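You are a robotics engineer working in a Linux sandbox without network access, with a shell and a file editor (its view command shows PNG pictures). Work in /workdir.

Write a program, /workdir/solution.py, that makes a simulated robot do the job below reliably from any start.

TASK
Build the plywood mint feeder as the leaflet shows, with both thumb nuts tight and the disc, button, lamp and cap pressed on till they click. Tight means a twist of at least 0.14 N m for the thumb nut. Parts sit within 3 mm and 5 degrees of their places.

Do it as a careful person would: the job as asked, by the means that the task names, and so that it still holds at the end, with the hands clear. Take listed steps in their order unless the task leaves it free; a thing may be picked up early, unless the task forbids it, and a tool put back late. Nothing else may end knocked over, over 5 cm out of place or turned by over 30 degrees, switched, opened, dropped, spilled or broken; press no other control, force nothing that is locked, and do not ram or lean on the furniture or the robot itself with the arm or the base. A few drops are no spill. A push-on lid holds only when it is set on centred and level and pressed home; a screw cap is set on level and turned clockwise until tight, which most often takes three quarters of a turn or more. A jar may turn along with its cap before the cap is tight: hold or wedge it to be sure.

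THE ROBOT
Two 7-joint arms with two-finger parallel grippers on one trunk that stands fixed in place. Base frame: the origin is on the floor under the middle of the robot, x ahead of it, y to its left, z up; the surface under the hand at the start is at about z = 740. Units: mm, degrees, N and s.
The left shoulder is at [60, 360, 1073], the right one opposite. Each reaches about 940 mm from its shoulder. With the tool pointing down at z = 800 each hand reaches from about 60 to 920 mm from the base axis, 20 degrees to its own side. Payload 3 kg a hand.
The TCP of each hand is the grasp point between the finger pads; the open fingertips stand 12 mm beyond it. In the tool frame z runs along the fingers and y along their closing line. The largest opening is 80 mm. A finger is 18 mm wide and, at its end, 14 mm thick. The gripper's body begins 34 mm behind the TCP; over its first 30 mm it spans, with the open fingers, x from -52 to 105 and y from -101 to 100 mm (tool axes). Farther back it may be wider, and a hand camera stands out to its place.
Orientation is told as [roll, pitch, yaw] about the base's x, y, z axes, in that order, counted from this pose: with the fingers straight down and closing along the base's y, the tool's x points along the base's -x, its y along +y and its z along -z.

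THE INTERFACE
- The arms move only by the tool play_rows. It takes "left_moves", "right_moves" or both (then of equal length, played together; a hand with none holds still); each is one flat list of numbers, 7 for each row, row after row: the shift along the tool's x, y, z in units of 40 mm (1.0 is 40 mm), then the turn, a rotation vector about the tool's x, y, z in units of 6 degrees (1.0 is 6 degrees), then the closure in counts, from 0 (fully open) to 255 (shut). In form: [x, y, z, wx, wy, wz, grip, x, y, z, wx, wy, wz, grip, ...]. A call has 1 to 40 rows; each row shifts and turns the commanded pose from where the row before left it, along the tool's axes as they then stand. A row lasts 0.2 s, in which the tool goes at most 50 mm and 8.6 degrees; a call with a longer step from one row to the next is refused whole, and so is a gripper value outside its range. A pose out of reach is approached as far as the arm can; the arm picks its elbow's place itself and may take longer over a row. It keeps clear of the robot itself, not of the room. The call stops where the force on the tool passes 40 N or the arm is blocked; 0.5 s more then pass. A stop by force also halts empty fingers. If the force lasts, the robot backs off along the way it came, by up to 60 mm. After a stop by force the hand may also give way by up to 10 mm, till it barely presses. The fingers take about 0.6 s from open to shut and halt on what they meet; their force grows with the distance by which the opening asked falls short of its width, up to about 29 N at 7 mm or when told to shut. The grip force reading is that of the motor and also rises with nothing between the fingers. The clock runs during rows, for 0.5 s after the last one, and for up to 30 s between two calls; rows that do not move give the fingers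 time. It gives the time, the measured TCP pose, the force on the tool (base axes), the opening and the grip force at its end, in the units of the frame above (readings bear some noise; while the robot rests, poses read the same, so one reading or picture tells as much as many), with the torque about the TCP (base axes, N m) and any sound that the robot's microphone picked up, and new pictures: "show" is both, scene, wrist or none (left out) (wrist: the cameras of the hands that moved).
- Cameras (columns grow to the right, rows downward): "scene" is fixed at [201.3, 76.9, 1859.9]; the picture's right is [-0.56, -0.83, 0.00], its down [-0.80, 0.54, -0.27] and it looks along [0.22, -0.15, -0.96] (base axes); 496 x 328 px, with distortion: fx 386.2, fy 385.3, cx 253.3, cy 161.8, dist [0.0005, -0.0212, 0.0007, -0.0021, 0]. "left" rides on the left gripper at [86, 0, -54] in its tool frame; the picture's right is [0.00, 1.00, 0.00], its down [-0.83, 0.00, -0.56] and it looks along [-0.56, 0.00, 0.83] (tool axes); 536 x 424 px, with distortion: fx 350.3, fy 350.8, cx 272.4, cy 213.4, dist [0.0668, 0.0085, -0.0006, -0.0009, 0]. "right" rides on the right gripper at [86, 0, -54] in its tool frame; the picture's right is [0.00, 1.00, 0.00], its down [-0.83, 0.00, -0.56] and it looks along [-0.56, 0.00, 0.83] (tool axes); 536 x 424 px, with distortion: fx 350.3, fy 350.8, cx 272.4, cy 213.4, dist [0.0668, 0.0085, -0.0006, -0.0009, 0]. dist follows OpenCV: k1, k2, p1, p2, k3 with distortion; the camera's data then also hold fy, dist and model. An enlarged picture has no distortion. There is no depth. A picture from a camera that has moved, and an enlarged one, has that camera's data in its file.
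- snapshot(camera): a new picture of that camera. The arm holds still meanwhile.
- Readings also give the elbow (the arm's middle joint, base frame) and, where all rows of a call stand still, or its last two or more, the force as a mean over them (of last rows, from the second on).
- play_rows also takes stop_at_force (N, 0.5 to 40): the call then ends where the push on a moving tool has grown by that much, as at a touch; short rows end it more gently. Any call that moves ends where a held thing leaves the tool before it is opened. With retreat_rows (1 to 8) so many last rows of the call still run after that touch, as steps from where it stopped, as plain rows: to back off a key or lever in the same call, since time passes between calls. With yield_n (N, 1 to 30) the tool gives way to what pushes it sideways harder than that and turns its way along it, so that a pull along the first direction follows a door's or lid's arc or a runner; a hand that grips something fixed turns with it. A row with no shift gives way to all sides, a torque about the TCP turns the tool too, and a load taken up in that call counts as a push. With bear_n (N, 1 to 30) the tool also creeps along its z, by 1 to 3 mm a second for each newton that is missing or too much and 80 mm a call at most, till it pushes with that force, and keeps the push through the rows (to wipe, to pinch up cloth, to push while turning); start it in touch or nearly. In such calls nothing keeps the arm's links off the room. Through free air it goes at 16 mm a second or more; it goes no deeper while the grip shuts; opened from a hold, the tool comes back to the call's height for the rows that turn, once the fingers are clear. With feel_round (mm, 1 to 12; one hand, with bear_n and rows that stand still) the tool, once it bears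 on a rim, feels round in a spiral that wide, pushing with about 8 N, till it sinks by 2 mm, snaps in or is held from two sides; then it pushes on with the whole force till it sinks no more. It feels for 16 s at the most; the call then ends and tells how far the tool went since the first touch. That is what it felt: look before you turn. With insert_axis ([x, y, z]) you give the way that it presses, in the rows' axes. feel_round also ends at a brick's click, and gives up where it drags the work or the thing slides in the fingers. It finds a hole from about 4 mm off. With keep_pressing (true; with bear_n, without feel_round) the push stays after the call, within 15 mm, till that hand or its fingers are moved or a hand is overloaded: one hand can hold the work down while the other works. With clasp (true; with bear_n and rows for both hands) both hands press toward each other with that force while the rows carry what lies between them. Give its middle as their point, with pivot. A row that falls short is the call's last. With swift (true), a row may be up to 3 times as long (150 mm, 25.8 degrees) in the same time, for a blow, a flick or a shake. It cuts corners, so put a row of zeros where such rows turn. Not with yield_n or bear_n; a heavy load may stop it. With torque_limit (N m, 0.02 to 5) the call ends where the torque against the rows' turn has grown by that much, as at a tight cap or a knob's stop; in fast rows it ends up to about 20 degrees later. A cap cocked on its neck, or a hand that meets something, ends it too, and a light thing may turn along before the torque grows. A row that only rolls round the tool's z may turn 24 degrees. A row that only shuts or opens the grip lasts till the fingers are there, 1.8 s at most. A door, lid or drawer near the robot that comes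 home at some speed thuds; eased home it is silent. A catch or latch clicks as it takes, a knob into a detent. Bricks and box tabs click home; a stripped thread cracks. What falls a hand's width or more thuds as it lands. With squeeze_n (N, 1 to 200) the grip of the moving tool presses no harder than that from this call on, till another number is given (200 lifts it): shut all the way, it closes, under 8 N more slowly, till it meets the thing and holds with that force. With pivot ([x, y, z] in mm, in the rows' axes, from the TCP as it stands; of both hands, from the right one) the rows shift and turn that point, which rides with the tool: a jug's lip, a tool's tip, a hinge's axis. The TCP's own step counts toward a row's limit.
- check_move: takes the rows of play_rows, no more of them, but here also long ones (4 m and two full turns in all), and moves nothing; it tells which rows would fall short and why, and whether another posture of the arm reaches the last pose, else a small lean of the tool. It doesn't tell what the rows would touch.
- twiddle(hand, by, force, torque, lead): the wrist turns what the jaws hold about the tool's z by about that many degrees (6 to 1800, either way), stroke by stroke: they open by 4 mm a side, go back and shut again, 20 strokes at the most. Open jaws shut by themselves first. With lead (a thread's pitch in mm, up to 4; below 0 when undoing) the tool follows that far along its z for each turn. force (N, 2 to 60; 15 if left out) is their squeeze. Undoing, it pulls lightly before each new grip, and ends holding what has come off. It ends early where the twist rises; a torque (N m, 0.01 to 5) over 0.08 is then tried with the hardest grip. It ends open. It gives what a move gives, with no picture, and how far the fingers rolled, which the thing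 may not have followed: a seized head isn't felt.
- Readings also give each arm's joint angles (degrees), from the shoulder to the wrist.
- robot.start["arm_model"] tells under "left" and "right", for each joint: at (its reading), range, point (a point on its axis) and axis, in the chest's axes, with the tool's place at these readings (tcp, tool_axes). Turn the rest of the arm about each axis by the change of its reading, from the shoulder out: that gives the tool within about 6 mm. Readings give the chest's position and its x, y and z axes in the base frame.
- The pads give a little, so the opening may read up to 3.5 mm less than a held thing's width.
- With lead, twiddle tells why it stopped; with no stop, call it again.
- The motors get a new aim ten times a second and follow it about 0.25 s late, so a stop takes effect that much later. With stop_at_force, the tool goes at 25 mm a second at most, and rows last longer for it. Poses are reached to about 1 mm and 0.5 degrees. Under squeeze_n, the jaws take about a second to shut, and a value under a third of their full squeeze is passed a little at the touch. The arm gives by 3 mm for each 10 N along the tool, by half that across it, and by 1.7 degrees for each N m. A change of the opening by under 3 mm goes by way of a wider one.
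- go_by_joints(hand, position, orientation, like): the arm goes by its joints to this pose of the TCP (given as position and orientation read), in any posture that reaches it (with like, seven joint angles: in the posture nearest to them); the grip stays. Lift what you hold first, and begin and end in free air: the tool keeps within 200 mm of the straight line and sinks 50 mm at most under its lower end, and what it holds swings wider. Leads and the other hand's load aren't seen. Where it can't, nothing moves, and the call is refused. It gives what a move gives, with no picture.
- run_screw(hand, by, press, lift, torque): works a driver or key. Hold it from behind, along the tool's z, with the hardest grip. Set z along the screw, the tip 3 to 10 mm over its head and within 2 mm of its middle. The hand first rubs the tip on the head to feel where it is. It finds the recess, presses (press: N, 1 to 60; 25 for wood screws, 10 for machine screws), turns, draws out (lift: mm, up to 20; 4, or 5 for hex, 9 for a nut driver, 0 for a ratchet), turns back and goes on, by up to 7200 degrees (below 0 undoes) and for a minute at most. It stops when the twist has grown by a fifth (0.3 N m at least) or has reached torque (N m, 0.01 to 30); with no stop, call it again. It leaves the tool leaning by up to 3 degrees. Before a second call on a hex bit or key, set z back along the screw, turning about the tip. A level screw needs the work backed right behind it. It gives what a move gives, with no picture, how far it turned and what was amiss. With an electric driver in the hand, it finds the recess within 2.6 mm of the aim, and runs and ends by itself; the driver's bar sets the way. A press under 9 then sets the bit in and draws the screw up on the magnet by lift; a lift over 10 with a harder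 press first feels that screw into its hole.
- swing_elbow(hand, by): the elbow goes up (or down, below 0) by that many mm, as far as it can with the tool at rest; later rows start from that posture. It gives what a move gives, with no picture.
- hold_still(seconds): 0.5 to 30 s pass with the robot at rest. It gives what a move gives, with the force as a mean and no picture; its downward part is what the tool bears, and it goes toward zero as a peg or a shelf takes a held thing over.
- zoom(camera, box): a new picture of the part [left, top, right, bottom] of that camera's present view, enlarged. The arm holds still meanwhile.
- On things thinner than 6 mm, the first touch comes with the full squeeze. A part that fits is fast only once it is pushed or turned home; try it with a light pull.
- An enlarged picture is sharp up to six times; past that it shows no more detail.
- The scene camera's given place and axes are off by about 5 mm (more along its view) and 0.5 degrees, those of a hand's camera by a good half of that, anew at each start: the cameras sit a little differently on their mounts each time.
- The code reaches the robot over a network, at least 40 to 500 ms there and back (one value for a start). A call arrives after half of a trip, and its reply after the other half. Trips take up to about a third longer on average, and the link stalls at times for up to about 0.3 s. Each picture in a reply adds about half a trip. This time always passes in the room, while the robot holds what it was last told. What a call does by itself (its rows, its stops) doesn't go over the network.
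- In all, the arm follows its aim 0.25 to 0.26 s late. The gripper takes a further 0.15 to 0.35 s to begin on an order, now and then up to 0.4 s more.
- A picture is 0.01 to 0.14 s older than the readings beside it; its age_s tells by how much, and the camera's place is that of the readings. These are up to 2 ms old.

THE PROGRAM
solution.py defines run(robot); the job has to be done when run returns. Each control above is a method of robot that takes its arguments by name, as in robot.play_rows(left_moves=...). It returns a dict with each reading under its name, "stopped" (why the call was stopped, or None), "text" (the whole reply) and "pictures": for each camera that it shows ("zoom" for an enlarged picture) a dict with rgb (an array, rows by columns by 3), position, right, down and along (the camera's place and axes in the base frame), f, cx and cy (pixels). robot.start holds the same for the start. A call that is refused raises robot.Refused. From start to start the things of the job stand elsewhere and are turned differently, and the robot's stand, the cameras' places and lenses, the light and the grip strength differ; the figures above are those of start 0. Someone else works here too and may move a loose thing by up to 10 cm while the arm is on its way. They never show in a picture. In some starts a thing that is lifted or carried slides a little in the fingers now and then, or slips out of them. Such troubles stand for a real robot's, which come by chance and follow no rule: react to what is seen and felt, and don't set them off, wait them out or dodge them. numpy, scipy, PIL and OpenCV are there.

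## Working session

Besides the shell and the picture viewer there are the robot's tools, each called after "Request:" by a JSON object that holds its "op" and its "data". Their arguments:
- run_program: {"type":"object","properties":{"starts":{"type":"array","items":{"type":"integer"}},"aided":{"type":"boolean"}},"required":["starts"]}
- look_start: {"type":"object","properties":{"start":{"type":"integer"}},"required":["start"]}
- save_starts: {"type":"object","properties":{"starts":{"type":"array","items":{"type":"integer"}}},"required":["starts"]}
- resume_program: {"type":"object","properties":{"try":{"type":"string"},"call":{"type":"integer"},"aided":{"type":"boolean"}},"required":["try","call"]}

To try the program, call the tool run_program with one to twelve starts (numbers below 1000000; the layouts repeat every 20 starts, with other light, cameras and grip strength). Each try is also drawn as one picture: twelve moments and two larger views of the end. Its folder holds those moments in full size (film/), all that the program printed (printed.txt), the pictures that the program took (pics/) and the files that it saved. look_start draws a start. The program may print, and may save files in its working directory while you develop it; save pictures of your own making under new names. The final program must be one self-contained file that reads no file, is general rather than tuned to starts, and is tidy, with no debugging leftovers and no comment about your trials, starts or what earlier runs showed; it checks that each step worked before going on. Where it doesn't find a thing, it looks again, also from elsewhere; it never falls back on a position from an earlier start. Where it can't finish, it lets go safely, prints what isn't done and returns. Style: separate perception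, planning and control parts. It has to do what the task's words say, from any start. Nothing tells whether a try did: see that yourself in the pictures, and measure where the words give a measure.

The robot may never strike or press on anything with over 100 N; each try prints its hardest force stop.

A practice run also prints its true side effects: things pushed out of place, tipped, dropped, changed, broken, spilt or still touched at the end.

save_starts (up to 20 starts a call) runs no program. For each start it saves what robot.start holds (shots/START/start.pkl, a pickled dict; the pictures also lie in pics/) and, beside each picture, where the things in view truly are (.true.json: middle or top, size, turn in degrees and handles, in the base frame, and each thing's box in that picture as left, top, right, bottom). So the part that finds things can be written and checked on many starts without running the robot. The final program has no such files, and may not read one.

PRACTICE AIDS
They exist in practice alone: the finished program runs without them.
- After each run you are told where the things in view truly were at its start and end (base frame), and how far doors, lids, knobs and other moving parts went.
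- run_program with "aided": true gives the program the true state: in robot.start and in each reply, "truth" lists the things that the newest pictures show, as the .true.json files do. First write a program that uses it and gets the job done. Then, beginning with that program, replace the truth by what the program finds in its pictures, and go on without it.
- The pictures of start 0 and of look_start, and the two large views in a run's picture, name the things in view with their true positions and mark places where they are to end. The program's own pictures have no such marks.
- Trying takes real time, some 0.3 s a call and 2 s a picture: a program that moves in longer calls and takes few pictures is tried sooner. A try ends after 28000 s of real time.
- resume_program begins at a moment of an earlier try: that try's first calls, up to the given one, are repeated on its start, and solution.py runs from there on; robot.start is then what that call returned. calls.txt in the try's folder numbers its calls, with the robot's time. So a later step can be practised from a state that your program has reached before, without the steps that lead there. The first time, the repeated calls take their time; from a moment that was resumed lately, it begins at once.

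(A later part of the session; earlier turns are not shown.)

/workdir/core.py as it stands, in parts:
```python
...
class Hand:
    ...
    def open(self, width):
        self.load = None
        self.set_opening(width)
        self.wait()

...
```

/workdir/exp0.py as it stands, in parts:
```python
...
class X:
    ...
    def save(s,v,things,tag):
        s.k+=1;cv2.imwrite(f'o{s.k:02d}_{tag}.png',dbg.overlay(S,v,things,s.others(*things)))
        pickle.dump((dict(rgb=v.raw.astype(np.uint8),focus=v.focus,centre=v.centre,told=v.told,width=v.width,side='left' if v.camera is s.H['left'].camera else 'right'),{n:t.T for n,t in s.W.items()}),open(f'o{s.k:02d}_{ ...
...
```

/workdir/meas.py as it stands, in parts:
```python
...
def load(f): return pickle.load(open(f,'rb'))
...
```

```bash
cd /workdir && cat src/g_control.py; cat runs/028_start126/printed.txt; grep -n -i -B6 -A6 "blocked" runs/028_start126/calls.txt | head -60; ls runs/028_start126
```

```text
# ======================================================================================
# Control
# ======================================================================================

ROW = np.array([40.0, 40.0, 40.0, 6.0, 6.0, 6.0])
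# The twists tried on a thumb nut, from the highest that the fingers can give down to one that is still tight.
TWISTS = (0.22, 0.185, 0.16)
# The force with which the hand feels round for a hole, and the places tried one by one where that is too much.
FEELING = 8
PECKS = [(0, 0)] * 3 + [(0.7 * np.cos(angle), 0.7 * np.sin(angle)) for angle in np.radians([0, 180, 60, 240, 120, 300])]


class Setback(Exception):
    """Something has not gone as planned, and the step has to be taken up afresh."""


class Obstruction(Setback):
    """The fingers have met something on their way to a part."""


class Load:
    """A part in the hand: its pose in the tool's frame, where it came from, and its width between the pads."""

    def __init__(self, part, T, width):
        self.part, self.T, self.origin, self.width = part, T, part.T, width

    @property
    def cloud(self):
        return apply(self.T, self.part.shape)


class Hand:
    """One arm with its gripper and its camera."""

    def __init__(self, robot, side, readings):
        self.robot, self.side, self.readings = robot, side, readings
        self.camera = Camera(readings, side)
        self.roll_range = readings["arm_model"][side]["range"][6]
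        self.closure, self.gap = 0, 80.0
        self.bias = np.zeros(3)
        self.load = None
        self.sounds = ""
        self.aim, self.doubt = self.tool, 1.0

    def reading(self, name):
        return np.array(self.readings[f"{self.side}_{name}"])

    @property
    def tool(self):
        return shifted(tool_pose(self.readings, self.side), self.bias)

    @property
    def width(self):
        return float(self.reading("width"))

    @property
    def holding(self):
        return self.load is not None and self.width > max(self.load.width - 4, 1.5)

    @property
    def roll_left(self):
        """How far the wrist can still turn clockwise."""
        angle = self.reading("joint angles")[6]
        return self.roll_range[1] - angle if self.side == "right" else angle - self.roll_range[0]

    def rows(self, path):
        steps = [untwist(inv(a) @ b) for a, b in zip([self.aim] + path, path)]
        return [[*map(float, v / ROW), self.closure] for v in steps]

    def moves(self, rows):
        return {self.side + "_moves": [number for row in rows for number in row]}

    def follow(self, rows, stopped):
        """Keeps track of the commanded pose, round which the measured one scatters by the motors' steps."""
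        for row in rows:
            self.aim = self.aim @ twist(row[:6] * ROW)
            self.doubt += 0.02 + norm(row[:3]) / 50
        off = untwist(inv(self.aim) @ self.tool)
        gain = 1.0 if stopped or norm(off[:3]) > 2.5 or norm(off[3:]) > 1 else self.doubt / (self.doubt + 1)
        self.aim, self.doubt = self.aim @ twist(gain * off), gain

    def send(self, rows, **options):
        """Plays rows; tells whether they ended at a touch that the options asked for."""
        for first in range(0, len(rows), 40):
            try:
                reply = self.robot.play_rows(**self.moves(rows[first:first + 40]), **options)
            except self.robot.Refused as refusal:
                raise Setback(str(refusal)) from refusal
            self.readings.update(reply)
            self.sounds += reply.get("heard", "")
            stopped = reply["stopped"]
            self.follow(rows[first:first + 40], stopped)
            if self.load and not self.holding:
                raise Setback(f"the {self.load.part.kind} has left the {self.side} hand")
            touched = stopped and ("asked" in stopped or "force" in stopped and "stop_at_force" in options)
            if stopped and not touched and "feel_round" not in options:
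                raise Setback(stopped)
            if stopped:
                return True
        return False

    def can_follow(self, path):
        return "every row is in reach" in self.robot.check_move(**self.moves(self.rows(path)))["text"]

    def move(self, *goals, step=25.0, **options):
        goals = [self.aim, *goals]
        path = [T for a, b in zip(goals, goals[1:]) for T in line(a, b, self.side, step)]
        return self.send(self.rows(path), **options)

    def rise(self, height, **options):
        return self.move(shifted(self.aim, height * UP), **options)

    def settle(self, goal, within):
        """Goes to a pose by touch, then takes out what the motors have left of the way; tells whether it touched."""
        touched = self.move(goal, stop_at_force=4)
        for _ in range(2):
            if not touched and norm(apply(inv(goal), self.tool[:3, 3])[:2]) > within:
                touched = self.move(self.aim @ inv(self.tool) @ goal, stop_at_force=4)
        return touched

    def arrived(self, goal):
        off = untwist(inv(goal) @ self.tool)
        return norm(off[:3]) < 4 and norm(off[3:]) < 2

    def fly(self, goal, roof, gap=80.0):
        """Goes to a pose by a way above everything, and by touch where it comes down close to things."""
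        self.gap = self.gap if self.load else gap
        self.set_opening(0 if self.load else gap)
        load = [self.load.cloud] if self.load else []
        for _ in range(2):
            path = [self.aim, *roof.flight(self.aim, goal, self.side, load)]
            while len(path) > 1 and roof.skims(path[-1], load):
                path.pop()
            self.send(self.rows(path[1:]))
            if self.arrived(path[-1]) and roof.skims(goal, load) and self.move(goal, stop_at_force=7):
                self.rise(25)
                raise Setback(f"the {self.side} hand has touched something on its way down")
            if self.arrived(goal):
                return
        raise Setback(f"the {self.side} arm does not reach its goal")

    def wait(self, rows=1, **options):
        return self.send([[0.0] * 6 + [self.closure]] * rows, **options)

    def set_opening(self, width):
        """The fingers go to this width in the next rows."""
        self.closure = int(np.clip(round(255 * (1 - width / 80)), 0, 255))

    def view(self, picture):
        view = View(picture, self.camera, self.width)
        change = 0.3 * (view.tool[:3, 3] - self.tool[:3, 3])
        self.bias, self.aim = self.bias + change, shifted(self.aim, change)
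        if self.load:
            self.load.part.T = view.tool @ self.load.T
        return view

    def look(self, points=None):
        """A picture, enlarged to the part of the view that holds these points."""
        lens = self.camera.lens
        size = np.array(lens["rgb"].shape[1::-1], float)
        if points is not None:
            local = apply(inv(self.tool @ self.camera.mount @ twist(self.camera.error)), points)
            pixels = np.clip(local[:, :2] / np.maximum(local[:, 2:], 1) * lens["f"] + [lens["cx"], lens["cy"]], 0, size)
            half = size / 2 * max(((np.ptp(pixels, axis=0) + 40) / size).max(), 1 / 4)
            if half[0] < 0.45 * size[0]:
                centre = np.clip((pixels.min(0) + pixels.max(0)) / 2, half, size - 1 - half)
                corners = [float(v) for v in (*(centre - half), *(centre + half))]
                return self.view(self.robot.zoom(camera=self.side, box=corners)["pictures"]["zoom"])
        return self.view(self.robot.snapshot(camera=self.side)["pictures"][self.side])

    def close_on(self, part, grip, goal, touched):
        """Shuts the fingers on a part if they have come near enough to the pose of the grip."""
        off = apply(inv(goal), self.tool[:3, 3]) * [1, 0, 1]
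        if norm(off) > max(2.0 if touched else 3.0, 10 - grip.depth):
            raise (Obstruction if touched else Setback)(f"the fingers do not get to the {part.kind}")
        if touched:
            self.move(self.aim @ pose(z=-0.7))
            off = apply(inv(goal), self.tool[:3, 3]) * [1, 0, 1]
        self.closure = 255
        self.wait()
        if not max(grip.width - 4.5, 1.5) < self.width < grip.width + 3:
            raise Setback(f"the fingers do not close on the {part.kind} as they should")
        self.load = Load(part, shifted(inv(grip.T), -off), self.width)

    def grasp(self, part, grip, table):
        """Comes down on a part from above, grips it and lifts it clear."""
        goal = part.T @ grip.T
        within = 1 if grip.depth < 10 else 0.6
        spare = lowest(goal, hand_boxes(grip.width)[:6]) - table - 0.7
        height = np.clip(part.cloud[:, 2].max() + 17 - goal[2, 3], 0, HOVER - 20)
        touched = self.settle(shifted(goal, height * UP), 1.0)
        for _ in range(3):
            if not touched and not -within < goal[2, 3] - self.tool[2, 3] < min(within, spare):
                touched = self.rise(goal[2, 3] - self.tool[2, 3] + 0.3 * (spare < within), step=2, stop_at_force=5)
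        self.close_on(part, grip, goal, touched)
        if self.rise(30, stop_at_force=12):
            raise Setback(f"the {part.kind} is caught")

    def take_over(self, giver, grip):
        """Comes along its fingers at the part in the other hand, and takes it from there."""
        part, origin = giver.load.part, giver.load.origin
        goal = giver.tool @ giver.load.T @ grip.T
        try:
            self.close_on(part, grip, goal, self.settle(goal @ pose(z=-30), 0.7) or self.settle(goal, 1.0))
        except Setback:
            self.back_off(self.gap)
            raise
        self.load.origin = origin
        giver.back_off(giver.width + 8)

    def open(self, width):
        self.load = None
        self.set_opening(width)
        self.wait()

    def back_off(self, width):
        """Lets go and draws back along the fingers."""
        self.open(width)
        self.move(self.aim @ pose(z=-APART), step=20)

    def release(self):
        """Lets go and rises clear."""
        self.open(self.width + 8 if self.load else self.gap)
        self.rise(HOVER, step=15)

    def insert(self, seat, entry, pushes, click=False, ledge=None):
        """Lowers the held part onto a seat, by touch, and tells whether it has gone home.

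        A part that catches is lined up again.  After that it feels round for the hole if it may be pushed hard
        enough for that, and is otherwise tried a little to each side.
        """
        goal = seat @ inv(self.load.T)
        feeling = pushes[0] == FEELING
        self.sounds = ""

        def gap():
            return self.tool[2, 3] - goal[2, 3]

        def home():
            return "snap" in self.sounds if click else gap() < 1.2

        def askew():
            points = apply(self.load.T, [(0, 0, 0)]) if self.load.part.kind in ROUND else self.load.cloud
            return norm((apply(self.tool, points) - apply(goal, points))[:, :2], axis=1).max()

        def peck(level, aside):
            if not self.settle(shifted(goal, (level + 2.5) * UP + seat[:3, :2] @ aside), 0.5):
                self.rise(-gap() - 3, step=2, stop_at_force=4)

        def push(force):
            if not home():
                self.rise(-max(gap(), 0) - 1.5 - 0.35 * force, step=2 if gap() > 4 else 1, stop_at_force=force)

        for aside in PECKS[:3] if feeling else PECKS:
            peck(entry, aside)
            if not entry - 1.6 < gap() < entry + 3 or feeling and askew() < 0.5:
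                break
        for along in (0, 0.7, -0.7, 1.4, -1.4):
            if ledge and abs(gap() - ledge) < 3:
                peck(ledge + 0.5, (along, 0))
        for force in pushes:
            push(force)
            if feeling and force == FEELING and not home() and np.clip(0.45 * entry, 2.5, 4.5) < gap() < entry + 3:
                self.wait(2, bear_n=FEELING, feel_round=2.5)
                push(4)
        return home() if click else gap() < np.clip(0.45 * entry, 2.2, 4.5)

    def screw(self, seat):
        """Spins the held nut down its stud, stroke by stroke, and tightens it; tells whether it is tight."""
        def rolls(angle, count):
            return [[0, 0, 0, 0, 0, angle / 6, self.closure]] * int(np.clip(count, 0, 40))

        def regrip(stroke):
            self.set_opening(self.load.width + 8.5)
            rows = rolls(0, 1) + self.rows([pose(*axis, heading(self.aim, self.side)[0]) @ DOWN])
            rows += rolls(-24, (stroke - self.roll_left) // 24)
            self.closure = 255
            self.send(rows + rolls(0, 1) + [[0, 0, 0.02, 0, 0, 0, 255]])

        axis = np.r_[apply(self.tool, self.load.T[:3, 3])[:2], seat[2, 3] + 18.5]
        self.send(rolls(-24, (170 - self.roll_left) // 24))
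        for limit in TWISTS:
            for _ in range(13):
                if self.send(rolls(24, (self.roll_left - 20) // 24), torque_limit=0.08):
                    break
                regrip(300)
            else:
                return False
            regrip(150)
            self.rise(-1.5, stop_at_force=5)
            reached = self.send(rolls(1.5, 30), torque_limit=limit)
            if reached and self.send(rolls(1, 15), torque_limit=max(0.8 * limit, 0.15)):
                return "crack" not in self.sounds
            regrip(300)
        return False


def look_together(hands, goals, roof):
    """Brings both hands to their goals at once and returns what their cameras see there."""
    rows = []
    for hand in hands:
        hand.closure = 0
        goal = shifted(goals[hand.side], max(0, roof.lift(goals[hand.side])) * UP)
        rows.append(hand.rows(roof.flight(hand.aim, goal, hand.side)))
    count = max(map(len, rows)) + 1
    for first in range(0, count, 40):
        moves = {}
        for hand, own in zip(hands, rows):
            moves.update(hand.moves((own + [[0] * 7] * count)[first:min(first + 40, count)]))
        reply = hands[0].robot.play_rows(**moves, show="wrist")
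        hands[0].readings.update(reply)
    for hand in hands:
        hand.follow([], True)
    return [hand.view(reply["pictures"][hand.side]) for hand in hands]
Taking up the lamp again: stopped in row 5 (right hand): the arm was blocked (forearm on something outside); the commanded pose is now the measured one.
Taking up the lamp again: the lamp does not lie as it was first seen.
The feeder is built.
calls.txt
film
film.png
pics
printed.txt
solution.py
```

```bash
cd /workdir && wc -l runs/028_start126/calls.txt && head -5 runs/028_start126/calls.txt && ls runs/028_start126/pics | wc -l && cat dev.py && cat mk.py && cat sh.py && cat t27.py | head -60
```

```text
504 runs/028_start126/calls.txt
1 2.9 s play_rows
2 5.8 s play_rows
3 8.8 s play_rows
4 12.3 s play_rows
5 15.3 s play_rows
224
# ---- development wrapper ----
import sys,os,time,pickle,traceback
np.set_printoptions(precision=2,suppress=True,linewidth=250)
_NAMES={'feeder base':'base','side wall':'wall','cross brace':'brace','servo plate':'plate','controller board':'board','block battery':'battery','catch dish':'dish','hopper bridge':'bridge','feeder deck':'deck','servo':'servo','spacer':'spacer','hopper tube':'tube','start button':'button','pilot lamp':'lamp','thumb nut':'nut','pocket disc':'disc','hopper cap':'cap','leaflet':'leaflet'}
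class _D: n=0;depth=0;f=None;B=None;truth=[];t0=time.time();k=0;clock=0;cpu=0
def _log(*a):
    print('  '*_D.depth+' '.join(str(x) for x in a),file=_D.f,flush=True)
def _p(T): return '(%.1f %.1f %.1f y%.1f t%.1f)'%(*T[:3,3],yaw_of(T),tilt_of(T))
def _s(x):
    if isinstance(x,Thing): return x.kind+_p(x.T)
    if isinstance(x,Step): return 'step:'+x.kind
    if isinstance(x,Transfer): return 'way[%s %s w%.0f gap%.0f room%.1f c%.1f lean%.0f %s]'%(x.part.kind,x.side,x.grip.width,x.gap,x.room,x.cost,180-tilt_of(x.taken),_p(x.goal) if x.goal is not None else '')
    if isinstance(x,Hand): return x.side
    if isinstance(x,View): return 'view%d'%getattr(x,'k',-1)
    if isinstance(x,np.ndarray): return _p(x) if x.shape==(4,4) else str(x) if x.size<7 else 'arr'
    if isinstance(x,(list,tuple)): return '[%d]'%len(x) if len(x)>2 or (x and not isinstance(x[0],(Transfer,View))) else '['+','.join(map(_s,x))+']'
    if isinstance(x,(float,np.floating)): return '%.2f'%x
    if isinstance(x,(int,str,bool,np.bool_)) or x is None: return str(x)
    return type(x).__name__
def _true(t):
    c=[(norm(np.array(o['centre'])-t.middle),o) for o in _D.truth if _NAMES.get(o['name'])==t.kind and 'centre' in o]
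    if not c: return ''
    d,o=min(c,key=lambda a:a[0]);return 'belief-truth %s yaw %.1f'%(t.middle-o['centre'],wrap(yaw_of(t.T)-o.get('yaw',0),180))
class _Spy:
    def __init__(s,r): s.r=r;s.start=r.start;s.Refused=r.Refused
    def __getattr__(s,k):
        f=getattr(s.r,k)
        def g(**a):
            _D.n+=1;r=f(**a)
            if r.get('truth'): _D.truth=r['truth']
            _D.clock=r.get('clock',_D.clock)
            x=[l for l in r.get('text','').split('\n') if l and not l.startswith(('clock','left_','right_','chest','stops so far','left joints','right joints','stopped in row'))]
            if k in('zoom','snapshot') or 'every row is in reach' in r.get('text',''): return r
            o={q:v for q,v in a.items() if not q.endswith('_moves')};t=''
            for side in SIGN:
                if side+'_position' in r and (side+'_moves' in a or a.get('hand')==side):
                    t+=' %s%d %s F%s M%s w%.1f j7 %.0f'%(side[0].upper(),len(a.get(side+'_moves',[]))//7,np.array(r[side+'_position']),np.array(r[side+'_contact_force']),np.array(r[side+'_moment']),r[side+'_width'],r[side+'_joint angles'][6])
            st=r.get('stopped') or ''
            _log('#%d %.0fs %s'%(_D.n,_D.clock,k.replace('play_rows','')),t,o or '','TOUCH' if 'asked' in st else ('STOP '+st[:160]) if st else '',r.get('heard',''),' | '.join(l for l in x if 'truth' not in l and not l.startswith('stopped'))[:260])
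            return r
        return g
def _trace(c,name,after=None):
    f=getattr(c,name) if c else globals()[name]
    def g(*a,**k):
        t=time.process_time();n=_D.n
        head='%s(%s)'%(name,', '.join([_s(x) for x in a[1 if c else 0:]]+[_s(x) for x in k.values()]))
        if after is None: _log('>',head)
        _D.depth+=1
        try: r=f(*a,**k)
        except Exception as e: _D.depth-=1;_log('!',name,type(e).__name__,e);raise
        _D.depth-=1
        if after: _log('=',head,'->',_s(r),after(a,r),'cpu%.1f'%(time.process_time()-t))
        elif r is not None and not isinstance(r,Hand): _log('<',name,_s(r))
        return r
    setattr(c,name,g) if c else globals().__setitem__(name,g)
for _n in 'get_bearings survey find_feeder seek look_round hand_over take set_down relocate seat let_go make_way attempt withdraw check_walls confirm closer'.split(): _trace(Builder,_n)
for _n in 'grasp insert screw release take_over'.split(): _trace(Hand,_n)
for _n in 'sight sight_held sight_fitted locate'.split(): _trace(Scene,_n,lambda a,r:_p(a[1].T)+' '+_true(a[1]))
for _n in 'glimpse oddities mark_bumps'.split(): _trace(Scene,_n,lambda a,r:str(np.round(r)) if r else '')
for _n in 'sight_feeder seek_feeder'.split(): _trace(Scene,_n,lambda a,r:_s(a[0].reference)+' '+_true(a[0].reference))
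for _n in 'take_stock sketch'.split(): _trace(Scene,_n,lambda a,r:''.join('\n      %s %s'%(_s(t),_true(t)) for t in a[0].things)+'\n missing %s'%a[0].missing())
_trace(None,'find',lambda a,r:'%s match %.2f'%(_s(r.thing),r.match))
_trace(None,'calibrate',lambda a,r:str([h.camera.error for h in _D.B.hands.values()]))
_trace(None,'find_fallen',lambda a,r:'%s match %.2f edges %.2f'%(_s(r.thing),r.match,r.edges))
for _n in 'relocations blockers shiftings'.split(): _trace(None,_n,lambda a,r:'')
_follow=Hand.follow
def _f(h,rows,stopped):
    A=h.aim
    for r in rows: A=A@twist(r[:6]*ROW)
    _D.inn.append((h.side,len(rows),bool(stopped),A,h.tool,h.doubt));_follow(h,rows,stopped)
_D.inn=[];Hand.follow=_f
_ins=Hand.insert
def _in(h,seat,*a):
    _log('tool goal',(seat@inv(h.load.T))[:3,3]-h.bias);return _ins(h,seat,*a)
Hand.insert=_in
_view=Hand.view
def _v(h,picture):
    v=_view(h,picture);_D.k+=1;v.k=_D.k;sc=_D.B.scene
    pic=dict(picture);pic['rgb']=cv2.imencode('.png',np.asarray(picture['rgb']))[1]
    pickle.dump(dict(pic=pic,side=h.side,width=h.width,cam={s:dict(vars(o.camera),lens=None) for s,o in _D.B.hands.items()},things=[(t.kind,t.T,t in sc.seats) for t in sc.things] if sc else [],table=_D.B.table,truth=_D.truth,call=_D.n),open('v%03d.pkl'%_D.k,'wb'))
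    return v
Hand.view=_v
_init=Builder.__init__
def _i(b,r): _init(b,r);_D.B=b
Builder.__init__=_i
_run=run
def run(robot):
    _D.f=open('log.txt','w');cv2.setNumThreads(1)
    try: _run(_Spy(robot))
    except Exception: traceback.print_exc(file=_D.f);_D.f.flush();print(traceback.format_exc()[-700:])
    pickle.dump(_D.inn,open('inn.pkl','wb'))
    print('calls',_D.n,'clock %.0f real %.0f cpu %.0f'%(_D.clock,time.time()-_D.t0,time.process_time()))
#!/usr/bin/env python3
import glob,sys
parts=sorted(glob.glob('/workdir/src/[a-y]_*.py'))
txt=''.join(open(p).read() for p in parts)
open('/workdir/core.py','w').write(txt)
for e in sys.argv[1:]: txt+='\n\n'+open(e).read()
open('/workdir/solution.py','w').write(txt)
import re,sys
from vw import folder
r,start,n=sys.argv[1:4];nth=int(sys.argv[4]) if len(sys.argv)>4 else 0;back=int(sys.argv[5]) if len(sys.argv)>5 else 0
L=open(folder(r)+'/log.txt').read().split('\n')
i=[k for k,l in enumerate(L) if start in l][nth]
for l in L[i-back:i+int(n)]:
    if re.match(r' *(! (take|seat|set_down|relocate|carry_out|hand_over|make_way) |> let_go|> release|< closer|= relays|tool goal)',l): continue
    l=re.sub(r'\[\d+\], \[\d+\], Table| M\[[^]]*\]| cpu[\d.]+| j7 -?\d+|\'|stop_at_','',l.strip());l=re.sub(r'= (sight\w*|locate)\((\w+)\([^)]*\)',r'\1 \2',l);print(re.sub(' +',' ',l)[:180])
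from vw import *
import time
def scene_of(r,k):
    v,W=lv(r,k);sc=Scene(table(r));sc.things=W;todo=list(STEPS);base=[t for t in W if t.kind=='base'][0]
    for t,(_,_,f) in zip(W,v.d['things']):
        if f and t is base: sc.seats[t]=np.eye(4)
        elif f:
            S=inv(base.T)@t.T;st=min([s for s in STEPS if s.kind==t.kind],key=lambda s:norm(s.seat[:3,3]-S[:3,3]));sc.seats[t]=st.seat@pose(yaw=yaw_of(S))
    return sc
if __name__=='__main__':
    sc=scene_of('20_43',94);p=sc.loose('spacer')[0];print(p.T);step=STEPS[14]
    around=Surroundings(sc.without(p),sc.table.height)
    G=grips('spacer',STEEP);print(len(G),[(round(180-tilt_of(g.T)),g.depth) for g in G])
    for g in G[:20]:
        tool=p.T@g.T;print(np.round(tool[2,:3],2),around.near(p.middle).room(tool,18))
```

```bash
cd /workdir && grep -l -i "blocked" runs/*/printed.txt | head -30; grep -h -i "blocked" runs/02*/printed.txt | cut -c1-220 | head -20
```

```text
runs/028_start126/printed.txt
Taking up the lamp again: stopped in row 5 (right hand): the arm was blocked (forearm on something outside); the commanded pose is now the measured one.
```

```bash
cd /workdir && ls runs/028_start126/pics | tr '\n' ' ' | cut -c1-2500; echo; ls runs/028_start126/film; awk '{print $0}' runs/028_start126/calls.txt | grep -n -v play_rows | awk -F: '{print $2}' | tr '\n' ';' | cut -c1-3500
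```

```text
000_left.json 000_left.png 000_right.json 000_right.png 000_scene.json 000_scene.png 001_left.json 001_left.png 001_right.json 001_right.png 002_left.json 002_left.png 002_right.json 002_right.png 004_left.json 004_left.png 004_right.json 004_right.png 005_left.json 005_left.png 005_right.json 005_right.png 007_left.json 007_left.png 007_right.json 007_right.png 008_left.json 008_left.png 008_right.json 008_right.png 013_left.json 013_left.png 016_left.json 016_left.png 018_left.json 018_left.png 021_left.json 021_left.png 026_right.json 026_right.png 028_right.json 028_right.png 031_right.json 031_right.png 034_right.json 034_right.png 037_right.json 037_right.png 041_right.json 041_right.png 050_zoom.json 050_zoom.png 061_left.json 061_left.png 069_zoom.json 069_zoom.png 070_left.json 070_left.png 077_left.json 077_left.png 082_left.json 082_left.png 090_zoom.json 090_zoom.png 091_left.json 091_left.png 105_left.json 105_left.png 108_left.json 108_left.png 115_zoom.json 115_zoom.png 116_left.json 116_left.png 125_left.json 125_left.png 128_left.json 128_left.png 136_left.json 136_left.png 137_left.json 137_left.png 148_left.json 148_left.png 152_left.json 152_left.png 159_left.json 159_left.png 160_left.json 160_left.png 173_left.json 173_left.png 176_left.json 176_left.png 184_left.json 184_left.png 185_left.json 185_left.png 192_left.json 192_left.png 197_right.json 197_right.png 205_right.json 205_right.png 206_right.json 206_right.png 211_right.json 211_right.png 216_left.json 216_left.png 223_zoom.json 223_zoom.png 224_left.json 224_left.png 233_left.json 233_left.png 238_right.json 238_right.png 245_zoom.json 245_zoom.png 246_right.json 246_right.png 254_right.json 254_right.png 257_right.json 257_right.png 263_right.json 263_right.png 264_right.json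 264_right.png 275_right.json 275_right.png 278_right.json 278_right.png 285_zoom.json 285_zoom.png 286_right.json 286_right.png 293_right.json 293_right.png 296_right.json 296_right.png 303_zoom.json 303_zoom.png 309_zoom.json 309_zoom.png 317_right.json 317_right.png 322_right.json 322_right.png 329_zoom.json 329_zoom.png 340_right.json 340_right.png 347_zoom.json 347_zoom.png 348_right.json 348_right.png 354_right.json 354_right.png 358_left.json 358_left.png 364_zoom.json 364_zoom.png 365_left.json 365_left.png 375_left.json 375_left.png 379_right.json 379_right.png 387_zoom.json 387_zoom.png 388_right.json 388_right.png 395_right.json 395_right.png 398_right.json 398_right.png 404_zoom.json 404_zoo

00_0s.png
01_43s.png
02_106s.png
03_152s.png
04_214s.png
05_309s.png
06_386s.png
07_529s.png
08_732s.png
09_905s.png
10_1065s.png
11_1186s.png
9 30.6 s snapshot;11 35.5 s snapshot;13 39.6 s snapshot;15 43.3 s snapshot;18 55.9 s snapshot;20 60.8 s snapshot;22 64.5 s snapshot;24 68.8 s snapshot;26 93.0 s snapshot;27 105.7 s check_move;29 109.7 s snapshot;35 127.1 s zoom;42 142.5 s check_move;44 149.2 s snapshot;50 162.2 s zoom;51 162.8 s snapshot;57 172.9 s snapshot;58 173.9 s check_move;61 180.7 s snapshot;68 196.1 s zoom;69 196.7 s snapshot;81 214.3 s snapshot;82 215.0 s check_move;84 220.4 s snapshot;90 233.8 s zoom;91 235.2 s snapshot;98 263.6 s snapshot;99 264.4 s check_move;101 271.0 s snapshot;108 286.4 s snapshot;109 286.9 s snapshot;119 301.7 s snapshot;120 302.4 s check_move;122 309.6 s snapshot;128 326.8 s snapshot;129 327.4 s snapshot;141 345.0 s snapshot;142 345.8 s check_move;144 350.8 s snapshot;151 365.8 s snapshot;152 366.3 s snapshot;159 378.7 s snapshot;161 386.1 s check_move;163 395.9 s snapshot;170 410.5 s snapshot;171 411.0 s snapshot;176 421.5 s snapshot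;178 427.9 s check_move;180 432.6 s snapshot;187 447.6 s zoom;188 448.1 s snapshot;196 462.6 s snapshot;198 469.6 s check_move;200 475.9 s snapshot;207 491.0 s zoom;208 491.9 s snapshot;215 505.6 s snapshot;216 506.2 s check_move;218 510.2 s snapshot;224 524.1 s snapshot;225 524.7 s snapshot;235 539.8 s snapshot;236 540.8 s check_move;238 545.4 s snapshot;244 559.7 s zoom;245 560.3 s snapshot;252 572.0 s snapshot;253 575.5 s check_move;255 582.8 s snapshot;261 598.0 s zoom;267 610.3 s zoom;272 622.9 s check_move;274 624.7 s snapshot;277 631.5 s check_move;279 633.2 s snapshot;286 655.3 s zoom;294 668.5 s check_move;296 676.9 s snapshot;303 691.3 s zoom;304 691.9 s snapshot;309 701.7 s snapshot;311 708.2 s check_move;313 714.1 s snapshot;319 727.0 s zoom;320 727.5 s snapshot;329 747.4 s snapshot;331 754.5 s check_move;333 760.5 s snapshot;340 774.8 s zoom;341 775.3 s snapshot;348 788.4 s snapshot;349 789.2 s check_move;351 794.2 s snapshot;357 810.2 s zoom;358 810.7 s snapshot;364 823.1 s snapshot;366 830.0 s check_move;369 838.3 s snapshot;375 851.8 s zoom;376 852.4 s snapshot;382 862.8 s snapshot;384 870.0 s check_move;386 875.7 s snapshot;392 889.7 s zoom;393 890.2 s snapshot;422 981.2 s snapshot;423 982.1 s check_move;425 987.4 s snapshot;432 1004.2 s zoom;433 1005.1 s snapshot;462 1097.2 s snapshot;464 1104.2 s check_move;466 1108.7 s snapshot;472 1122.8 s zoom;473 1123.3 s snapshot;480 1135.5 s snapshot;483 1144.1 s check_move;485 1148.9 s snapshot;493 1164.5 s zoom;494 1165.0 s snapshot;501 1176.8 s snapshot;
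```

```bash
cd /workdir && sed -n 252,296p runs/028_start126/calls.txt | tr '\n' ';'; echo; for n in 296_right 303_zoom 309_zoom 317_right 322_right 329_zoom 340_right; do echo $n; python3 -c "
import json;d=json.load(open('runs/028_start126/pics/$n.json'));print({k:d[k] for k in d if k in ('position','along','down','right')})"; done; python3 - <<'E'
from PIL import Image
import os
d='runs/028_start126/pics/'
ims=[Image.open(d+n+'.png').convert('RGB').resize((536,424)) for n in '296_right 303_zoom 309_zoom 317_right 322_right 329_zoom'.split()]
M=Image.new('RGB',(536*3,424*2))
for i,m in enumerate(ims): M.paste(m,(536*(i%3),424*(i//3)))
M.save('v/a.png')
E
```

```text
252 572.0 s snapshot;253 575.5 s check_move;254 582.5 s play_rows;255 582.8 s snapshot;256 585.6 s play_rows;257 588.6 s play_rows;258 590.0 s play_rows;259 592.0 s play_rows;260 597.7 s play_rows;261 598.0 s zoom;262 600.6 s play_rows;263 601.6 s play_rows;264 602.7 s play_rows;265 604.4 s play_rows;266 610.0 s play_rows;267 610.3 s zoom;268 613.1 s play_rows;269 616.1 s play_rows;270 617.5 s play_rows;271 619.5 s play_rows;272 622.9 s check_move;273 624.4 s play_rows;274 624.7 s snapshot;275 626.1 s play_rows;276 628.1 s play_rows;277 631.5 s check_move;278 632.9 s play_rows;279 633.2 s snapshot;280 636.0 s play_rows;281 639.2 s play_rows;282 640.5 s play_rows;283 642.5 s play_rows;284 651.4 s play_rows;285 655.0 s play_rows;286 655.3 s zoom;287 658.1 s play_rows;288 659.1 s play_rows;289 660.1 s play_rows;290 662.8 s play_rows;291 664.7 s play_rows;292 666.1 s play_rows;293 668.1 s play_rows;294 668.5 s check_move;295 676.5 s play_rows;296 676.9 s snapshot;
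296_right
{'position': [711.9, -385.6, 819.8], 'right': [-0.3359, -0.942, 0.0027], 'down': [-0.4084, 0.1482, 0.9007], 'along': [-0.8488, 0.3014, -0.4345]}
303_zoom
{'position': [598.5, -517.3, 919.1], 'right': [-1.0, -0.006, -0.0019], 'down': [-0.005, 0.9356, -0.3532], 'along': [0.0039, -0.3531, -0.9356]}
309_zoom
{'position': [710.5, -387.1, 816.3], 'right': [-0.3301, -0.9439, 0.0046], 'down': [-0.4253, 0.1532, 0.892], 'along': [-0.8427, 0.2925, -0.4521]}
317_right
{'position': [711.1, -387.6, 819.5], 'right': [-0.3327, -0.943, 0.0005], 'down': [-0.4079, 0.1444, 0.9015], 'along': [-0.8502, 0.2997, -0.4328]}
322_right
{'position': [709.2, -380.9, 822.2], 'right': [-0.3014, -0.9534, 0.0072], 'down': [-0.4119, 0.137, 0.9009], 'along': [-0.86, 0.2685, -0.434]}
329_zoom
{'position': [598.4, -519.6, 919.1], 'right': [0.5024, -0.8646, 0.0021], 'down': [-0.8082, -0.4705, -0.3543], 'along': [0.3073, 0.1763, -0.9352]}
340_right
{'position': [525.0, -561.8, 888.1], 'right': [-0.5005, 0.8658, -0.0035], 'down': [0.7174, 0.4169, 0.5582], 'along': [0.4847, 0.2767, -0.8298]}
```

View /workdir/v/a.png

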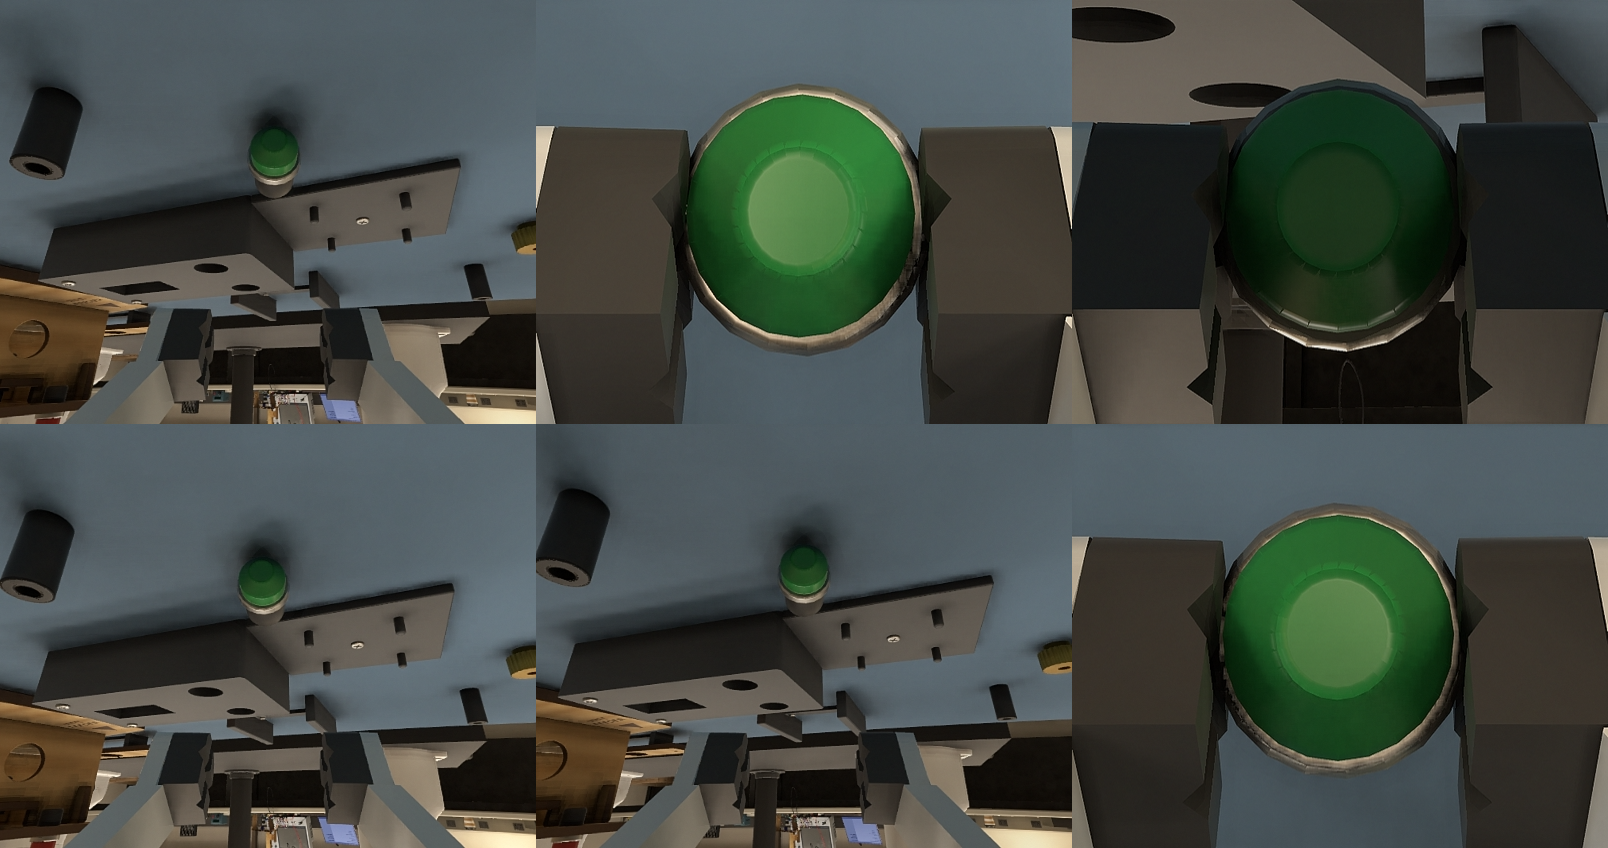

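View /workdir/runs/028_start126/film/07_529s.png

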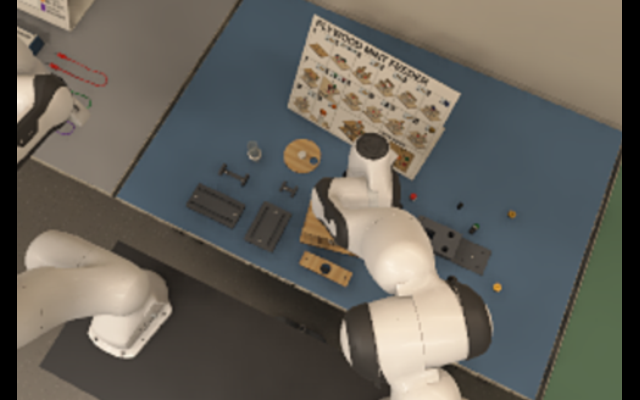

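```bash
cd /workdir && cat t19.py; cat vw.py; python3 - <<'E'
import pickle,numpy as np
s=pickle.load(open('shots/6/start.pkl','rb'))
import pprint
pprint.pprint(s['arm_model'],width=200,compact=True)
print({k:v for k,v in s.items() if k not in('arm_model','pictures','text')})
E
```

```text
# offline planning on saved worlds
from t11 import *
def world(n):
    V=views(n);S=Scene(Table(V,740.));S.things=[Thing(k,T) for k,T in dbg.load(f'v/w{n}.pkl')];S.seats[S.of('base')[0]]=np.eye(4);return S
def d(w): return '%s c%.1f r%.1f l%.0f'%(w.side[0],w.cost,w.room,180-tilt_of(w.taken))
def reloc(S,w,out): out.append('RELOC %s %s->%s'%(w.part.kind,d(w),w.goal[:2,3].round()));w.part.T=pose(*w.goal[:2,3],740,yaw_of(w.goal))
if __name__=='__main__':
  for n in map(int,sys.argv[1:]):
    S=world(n);t0=time.time();out=[];ok=set()
    for step in STEPS:
      for tries in range(5):
        for later in {l.kind:l for l in STEPS[STEPS.index(step)+1:]}.values():
            for part in set(S.loose(later.kind))-ok:
                room=room_later(S,part,later);ways=relocations(S,part,later,S.things) if room<AMPLE else []
                ways=[w for w in ways if w.room>room+.5]
                if ways: out.append('[%s] ahead %.1f'%(step.kind,room));reloc(S,ways[0],out)
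                if room>=AMPLE: ok.add(part)
        parts=S.loose(step.kind)
        if not parts: out.append('NO '+step.kind);p=Thing(step.kind,S.goal(step));S.things.append(p);S.seats[p]=step.seat;break
        ways=sorted([w for p in parts for w in seatings(S,p,step,S.things)],key=lambda w:w.cost)
        if ways:
            w=ways[0];turn=yaw_of(inv(S.goal(step))@w.goal);w.part.T=w.goal;S.seats[w.part]=step.seat@pose(yaw=turn)
            if w.cost>4.5 or n<0: out.append('%s %s'%(step.kind,d(w)))
            break
        done=False
        for part in parts:
            others=[] if not part.upright and relocations(S,part,step,S.things) else blockers(S,part,step)
            for moved in (*others,part):
                due=step if moved is part else next(l for l in STEPS if l.kind==moved.kind)
                ways=relocations(S,moved,due,S.things)
                if ways: out.append('[%s]'%step.kind);reloc(S,ways[0],out);done=True;break
            if done: break
        if not done:
            out.append('FAIL '+step.kind);p=parts[0];p.T=S.goal(step);S.seats[p]=step.seat;break
    print(n,'%.0fs'%(time.time()-t0),'; '.join(out),flush=True)
# load a saved view: lv(run folder, k)
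import os;os.environ['OMP_NUM_THREADS']=os.environ['OPENBLAS_NUM_THREADS']='1'
import core,dbg,sys,glob
from core import *
def folder(r):
    return r if '/' in r else glob.glob('/workdir/runs/%03d_start%s'%(int(r.split('_')[0]),r.split('_')[1]))[0]
def lv(r,k,cams=None):
    d=dbg.load('%s/v%03d.pkl'%(folder(r),k));c=Camera.__new__(Camera);vars(c).update(d['cam'][d['side']])
    if cams: c=cams[d['side']]
    p=dict(d['pic']);p['rgb']=cv2.imdecode(p['rgb'],1);v=View(p,c,d['width']);v.d=d
    return v,[Thing(a,T) for a,T,_ in d['things']]
def table(r):
    v,_=lv(r,22);cams={}
    for s in SIGN: cams[s]=Camera.__new__(Camera);vars(cams[s]).update(v.d['cam'][s])
    return Table([lv(r,k,cams)[0] for k in range(1,13)],v.d['table'])
if __name__=='__main__':
    ims=[]
    for a in sys.argv[1:]:
        r,ks,*kind=a.split(':')
        for k in ks.split(','):
            v,W=lv(r,int(k));sel=[t for t in W if not kind or t.kind in kind[0].split(',')]
            if kind and '+' in kind[0]:
                t=min([t for t in W if t.kind==kind[0].split(',')[0]],key=lambda t:norm(t.middle-v.tool[:3,3]));print(k,fit(t,[v],[o for o in W if o is not t],(2,.5,2,1,3,2),v.tool),untwist(inv(v.tool)@t.T@DOWN))
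            im=dbg.overlay(core,v,sel,W,k=1);cv2.putText(im,'%s v%s'%(r,k),(4,16),0,.55,(0,255,255),1);ims.append(im)
    dbg.sheet(ims,3 if len(ims)!=4 else 2,'/workdir/v/a.png')
{'left': {'at': [31.53, -2.03, 4.21, 127.45, 0.18, 54.58, 35.66],
          'axis': [[0.0, 0.0, -1.0], [0.5229, 0.8524, 0.0], [0.0302, -0.0185, -0.9994], [0.5841, 0.8117, 0.0026], [-0.6623, 0.4748, 0.5797], [0.5826, 0.8127, 0.0], [0.0001, -0.0001, 1.0]],
          'point': [[60.0, 360.0, 0.0], [60.0, 360.0, 0.0], [50.5, 365.8, 315.8], [117.4, 317.7, 318.7], [410.4, 107.3, 163.4], [410.4, 107.3, 163.4], [481.9, 56.0, 56.3]],
          'range': [[-164.0, 164.0], [-99.0, 99.0], [-164.0, 164.0], [6.0, 174.0], [-164.0, 164.0], [-33.0, 179.0], [-209.0, 119.0]],
          'slides': [False, False, False, False, False, False, False],
          'tcp': [481.9, 56.1, -43.7],
          'tool_axes': [[-1.0, -0.0003, 0.0001], [-0.0003, 1.0, 0.0001], [-0.0001, 0.0001, -1.0]]},
 'right': {'at': [1.18, -19.29, 1.46, 147.27, 0.61, 52.02, 2.16],
           'axis': [[0.0, 0.0, 1.0], [-0.0205, 0.9998, 0.0], [-0.3302, -0.0068, 0.9439], [-0.0446, 0.999, -0.0084], [0.7876, 0.0299, -0.6155], [-0.038, 0.9993, 0.0], [0.0, 0.0, -1.0]],
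           'point': [[60.0, -360.0, 0.0], [60.0, -360.0, 0.0], [-44.4, -362.1, 298.3], [33.4, -358.4, 325.5], [386.6, -344.1, 154.2], [386.6, -344.1, 154.2], [474.5, -340.8, 47.2]],
           'range': [[-164.0, 164.0], [-99.0, 99.0], [-164.0, 164.0], [6.0, 174.0], [-164.0, 164.0], [-33.0, 179.0], [-209.0, 119.0]],
           'slides': [False, False, False, False, False, False, False],
           'tcp': [474.5, -340.8, -52.8],
           'tool_axes': [[-1.0, -0.0004, 0.0], [-0.0004, 1.0, 0.0], [0.0, 0.0, -1.0]]}}
{'stopped': None, 'clock': 0.0, 'left_position': [482.0, 56.0, 1029.3], 'left_orientation': [0.0, 0.0, 0.0], 'left_contact_force': [0.5, 0.0, -0.1], 'left_moment': [-0.01, 0.06, -0.01], 'left_width': 79.8, 'left_gripper_force': 0.0, 'left_joint angles': [31.5, -2.0, 4.2, 127.4, 0.2, 54.6, 35.7], 'left_elbow': [119.0, 318.9, 1390.7], 'right_position': [474.7, -340.5, 1020.1], 'right_orientation': [0.0, 0.0, 0.0], 'right_contact_force': [0.1, -0.2, 0.7], 'right_moment': [0.01, 0.01, -0.03], 'right_width': 79.8, 'right_gripper_force': 0.1, 'right_joint angles': [1.2, -19.3, 1.5, 147.3, 0.6, 52.0, 2.2], 'right_elbow': [35.2, -359.1, 1400.3], 'chest position': [0.0, 0.1, 1073.1], 'chest axes': [[1.0, 0.0004, 0.0], [-0.0004, 1.0, 0.0], [0.0, 0.0, 1.0]]}
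```

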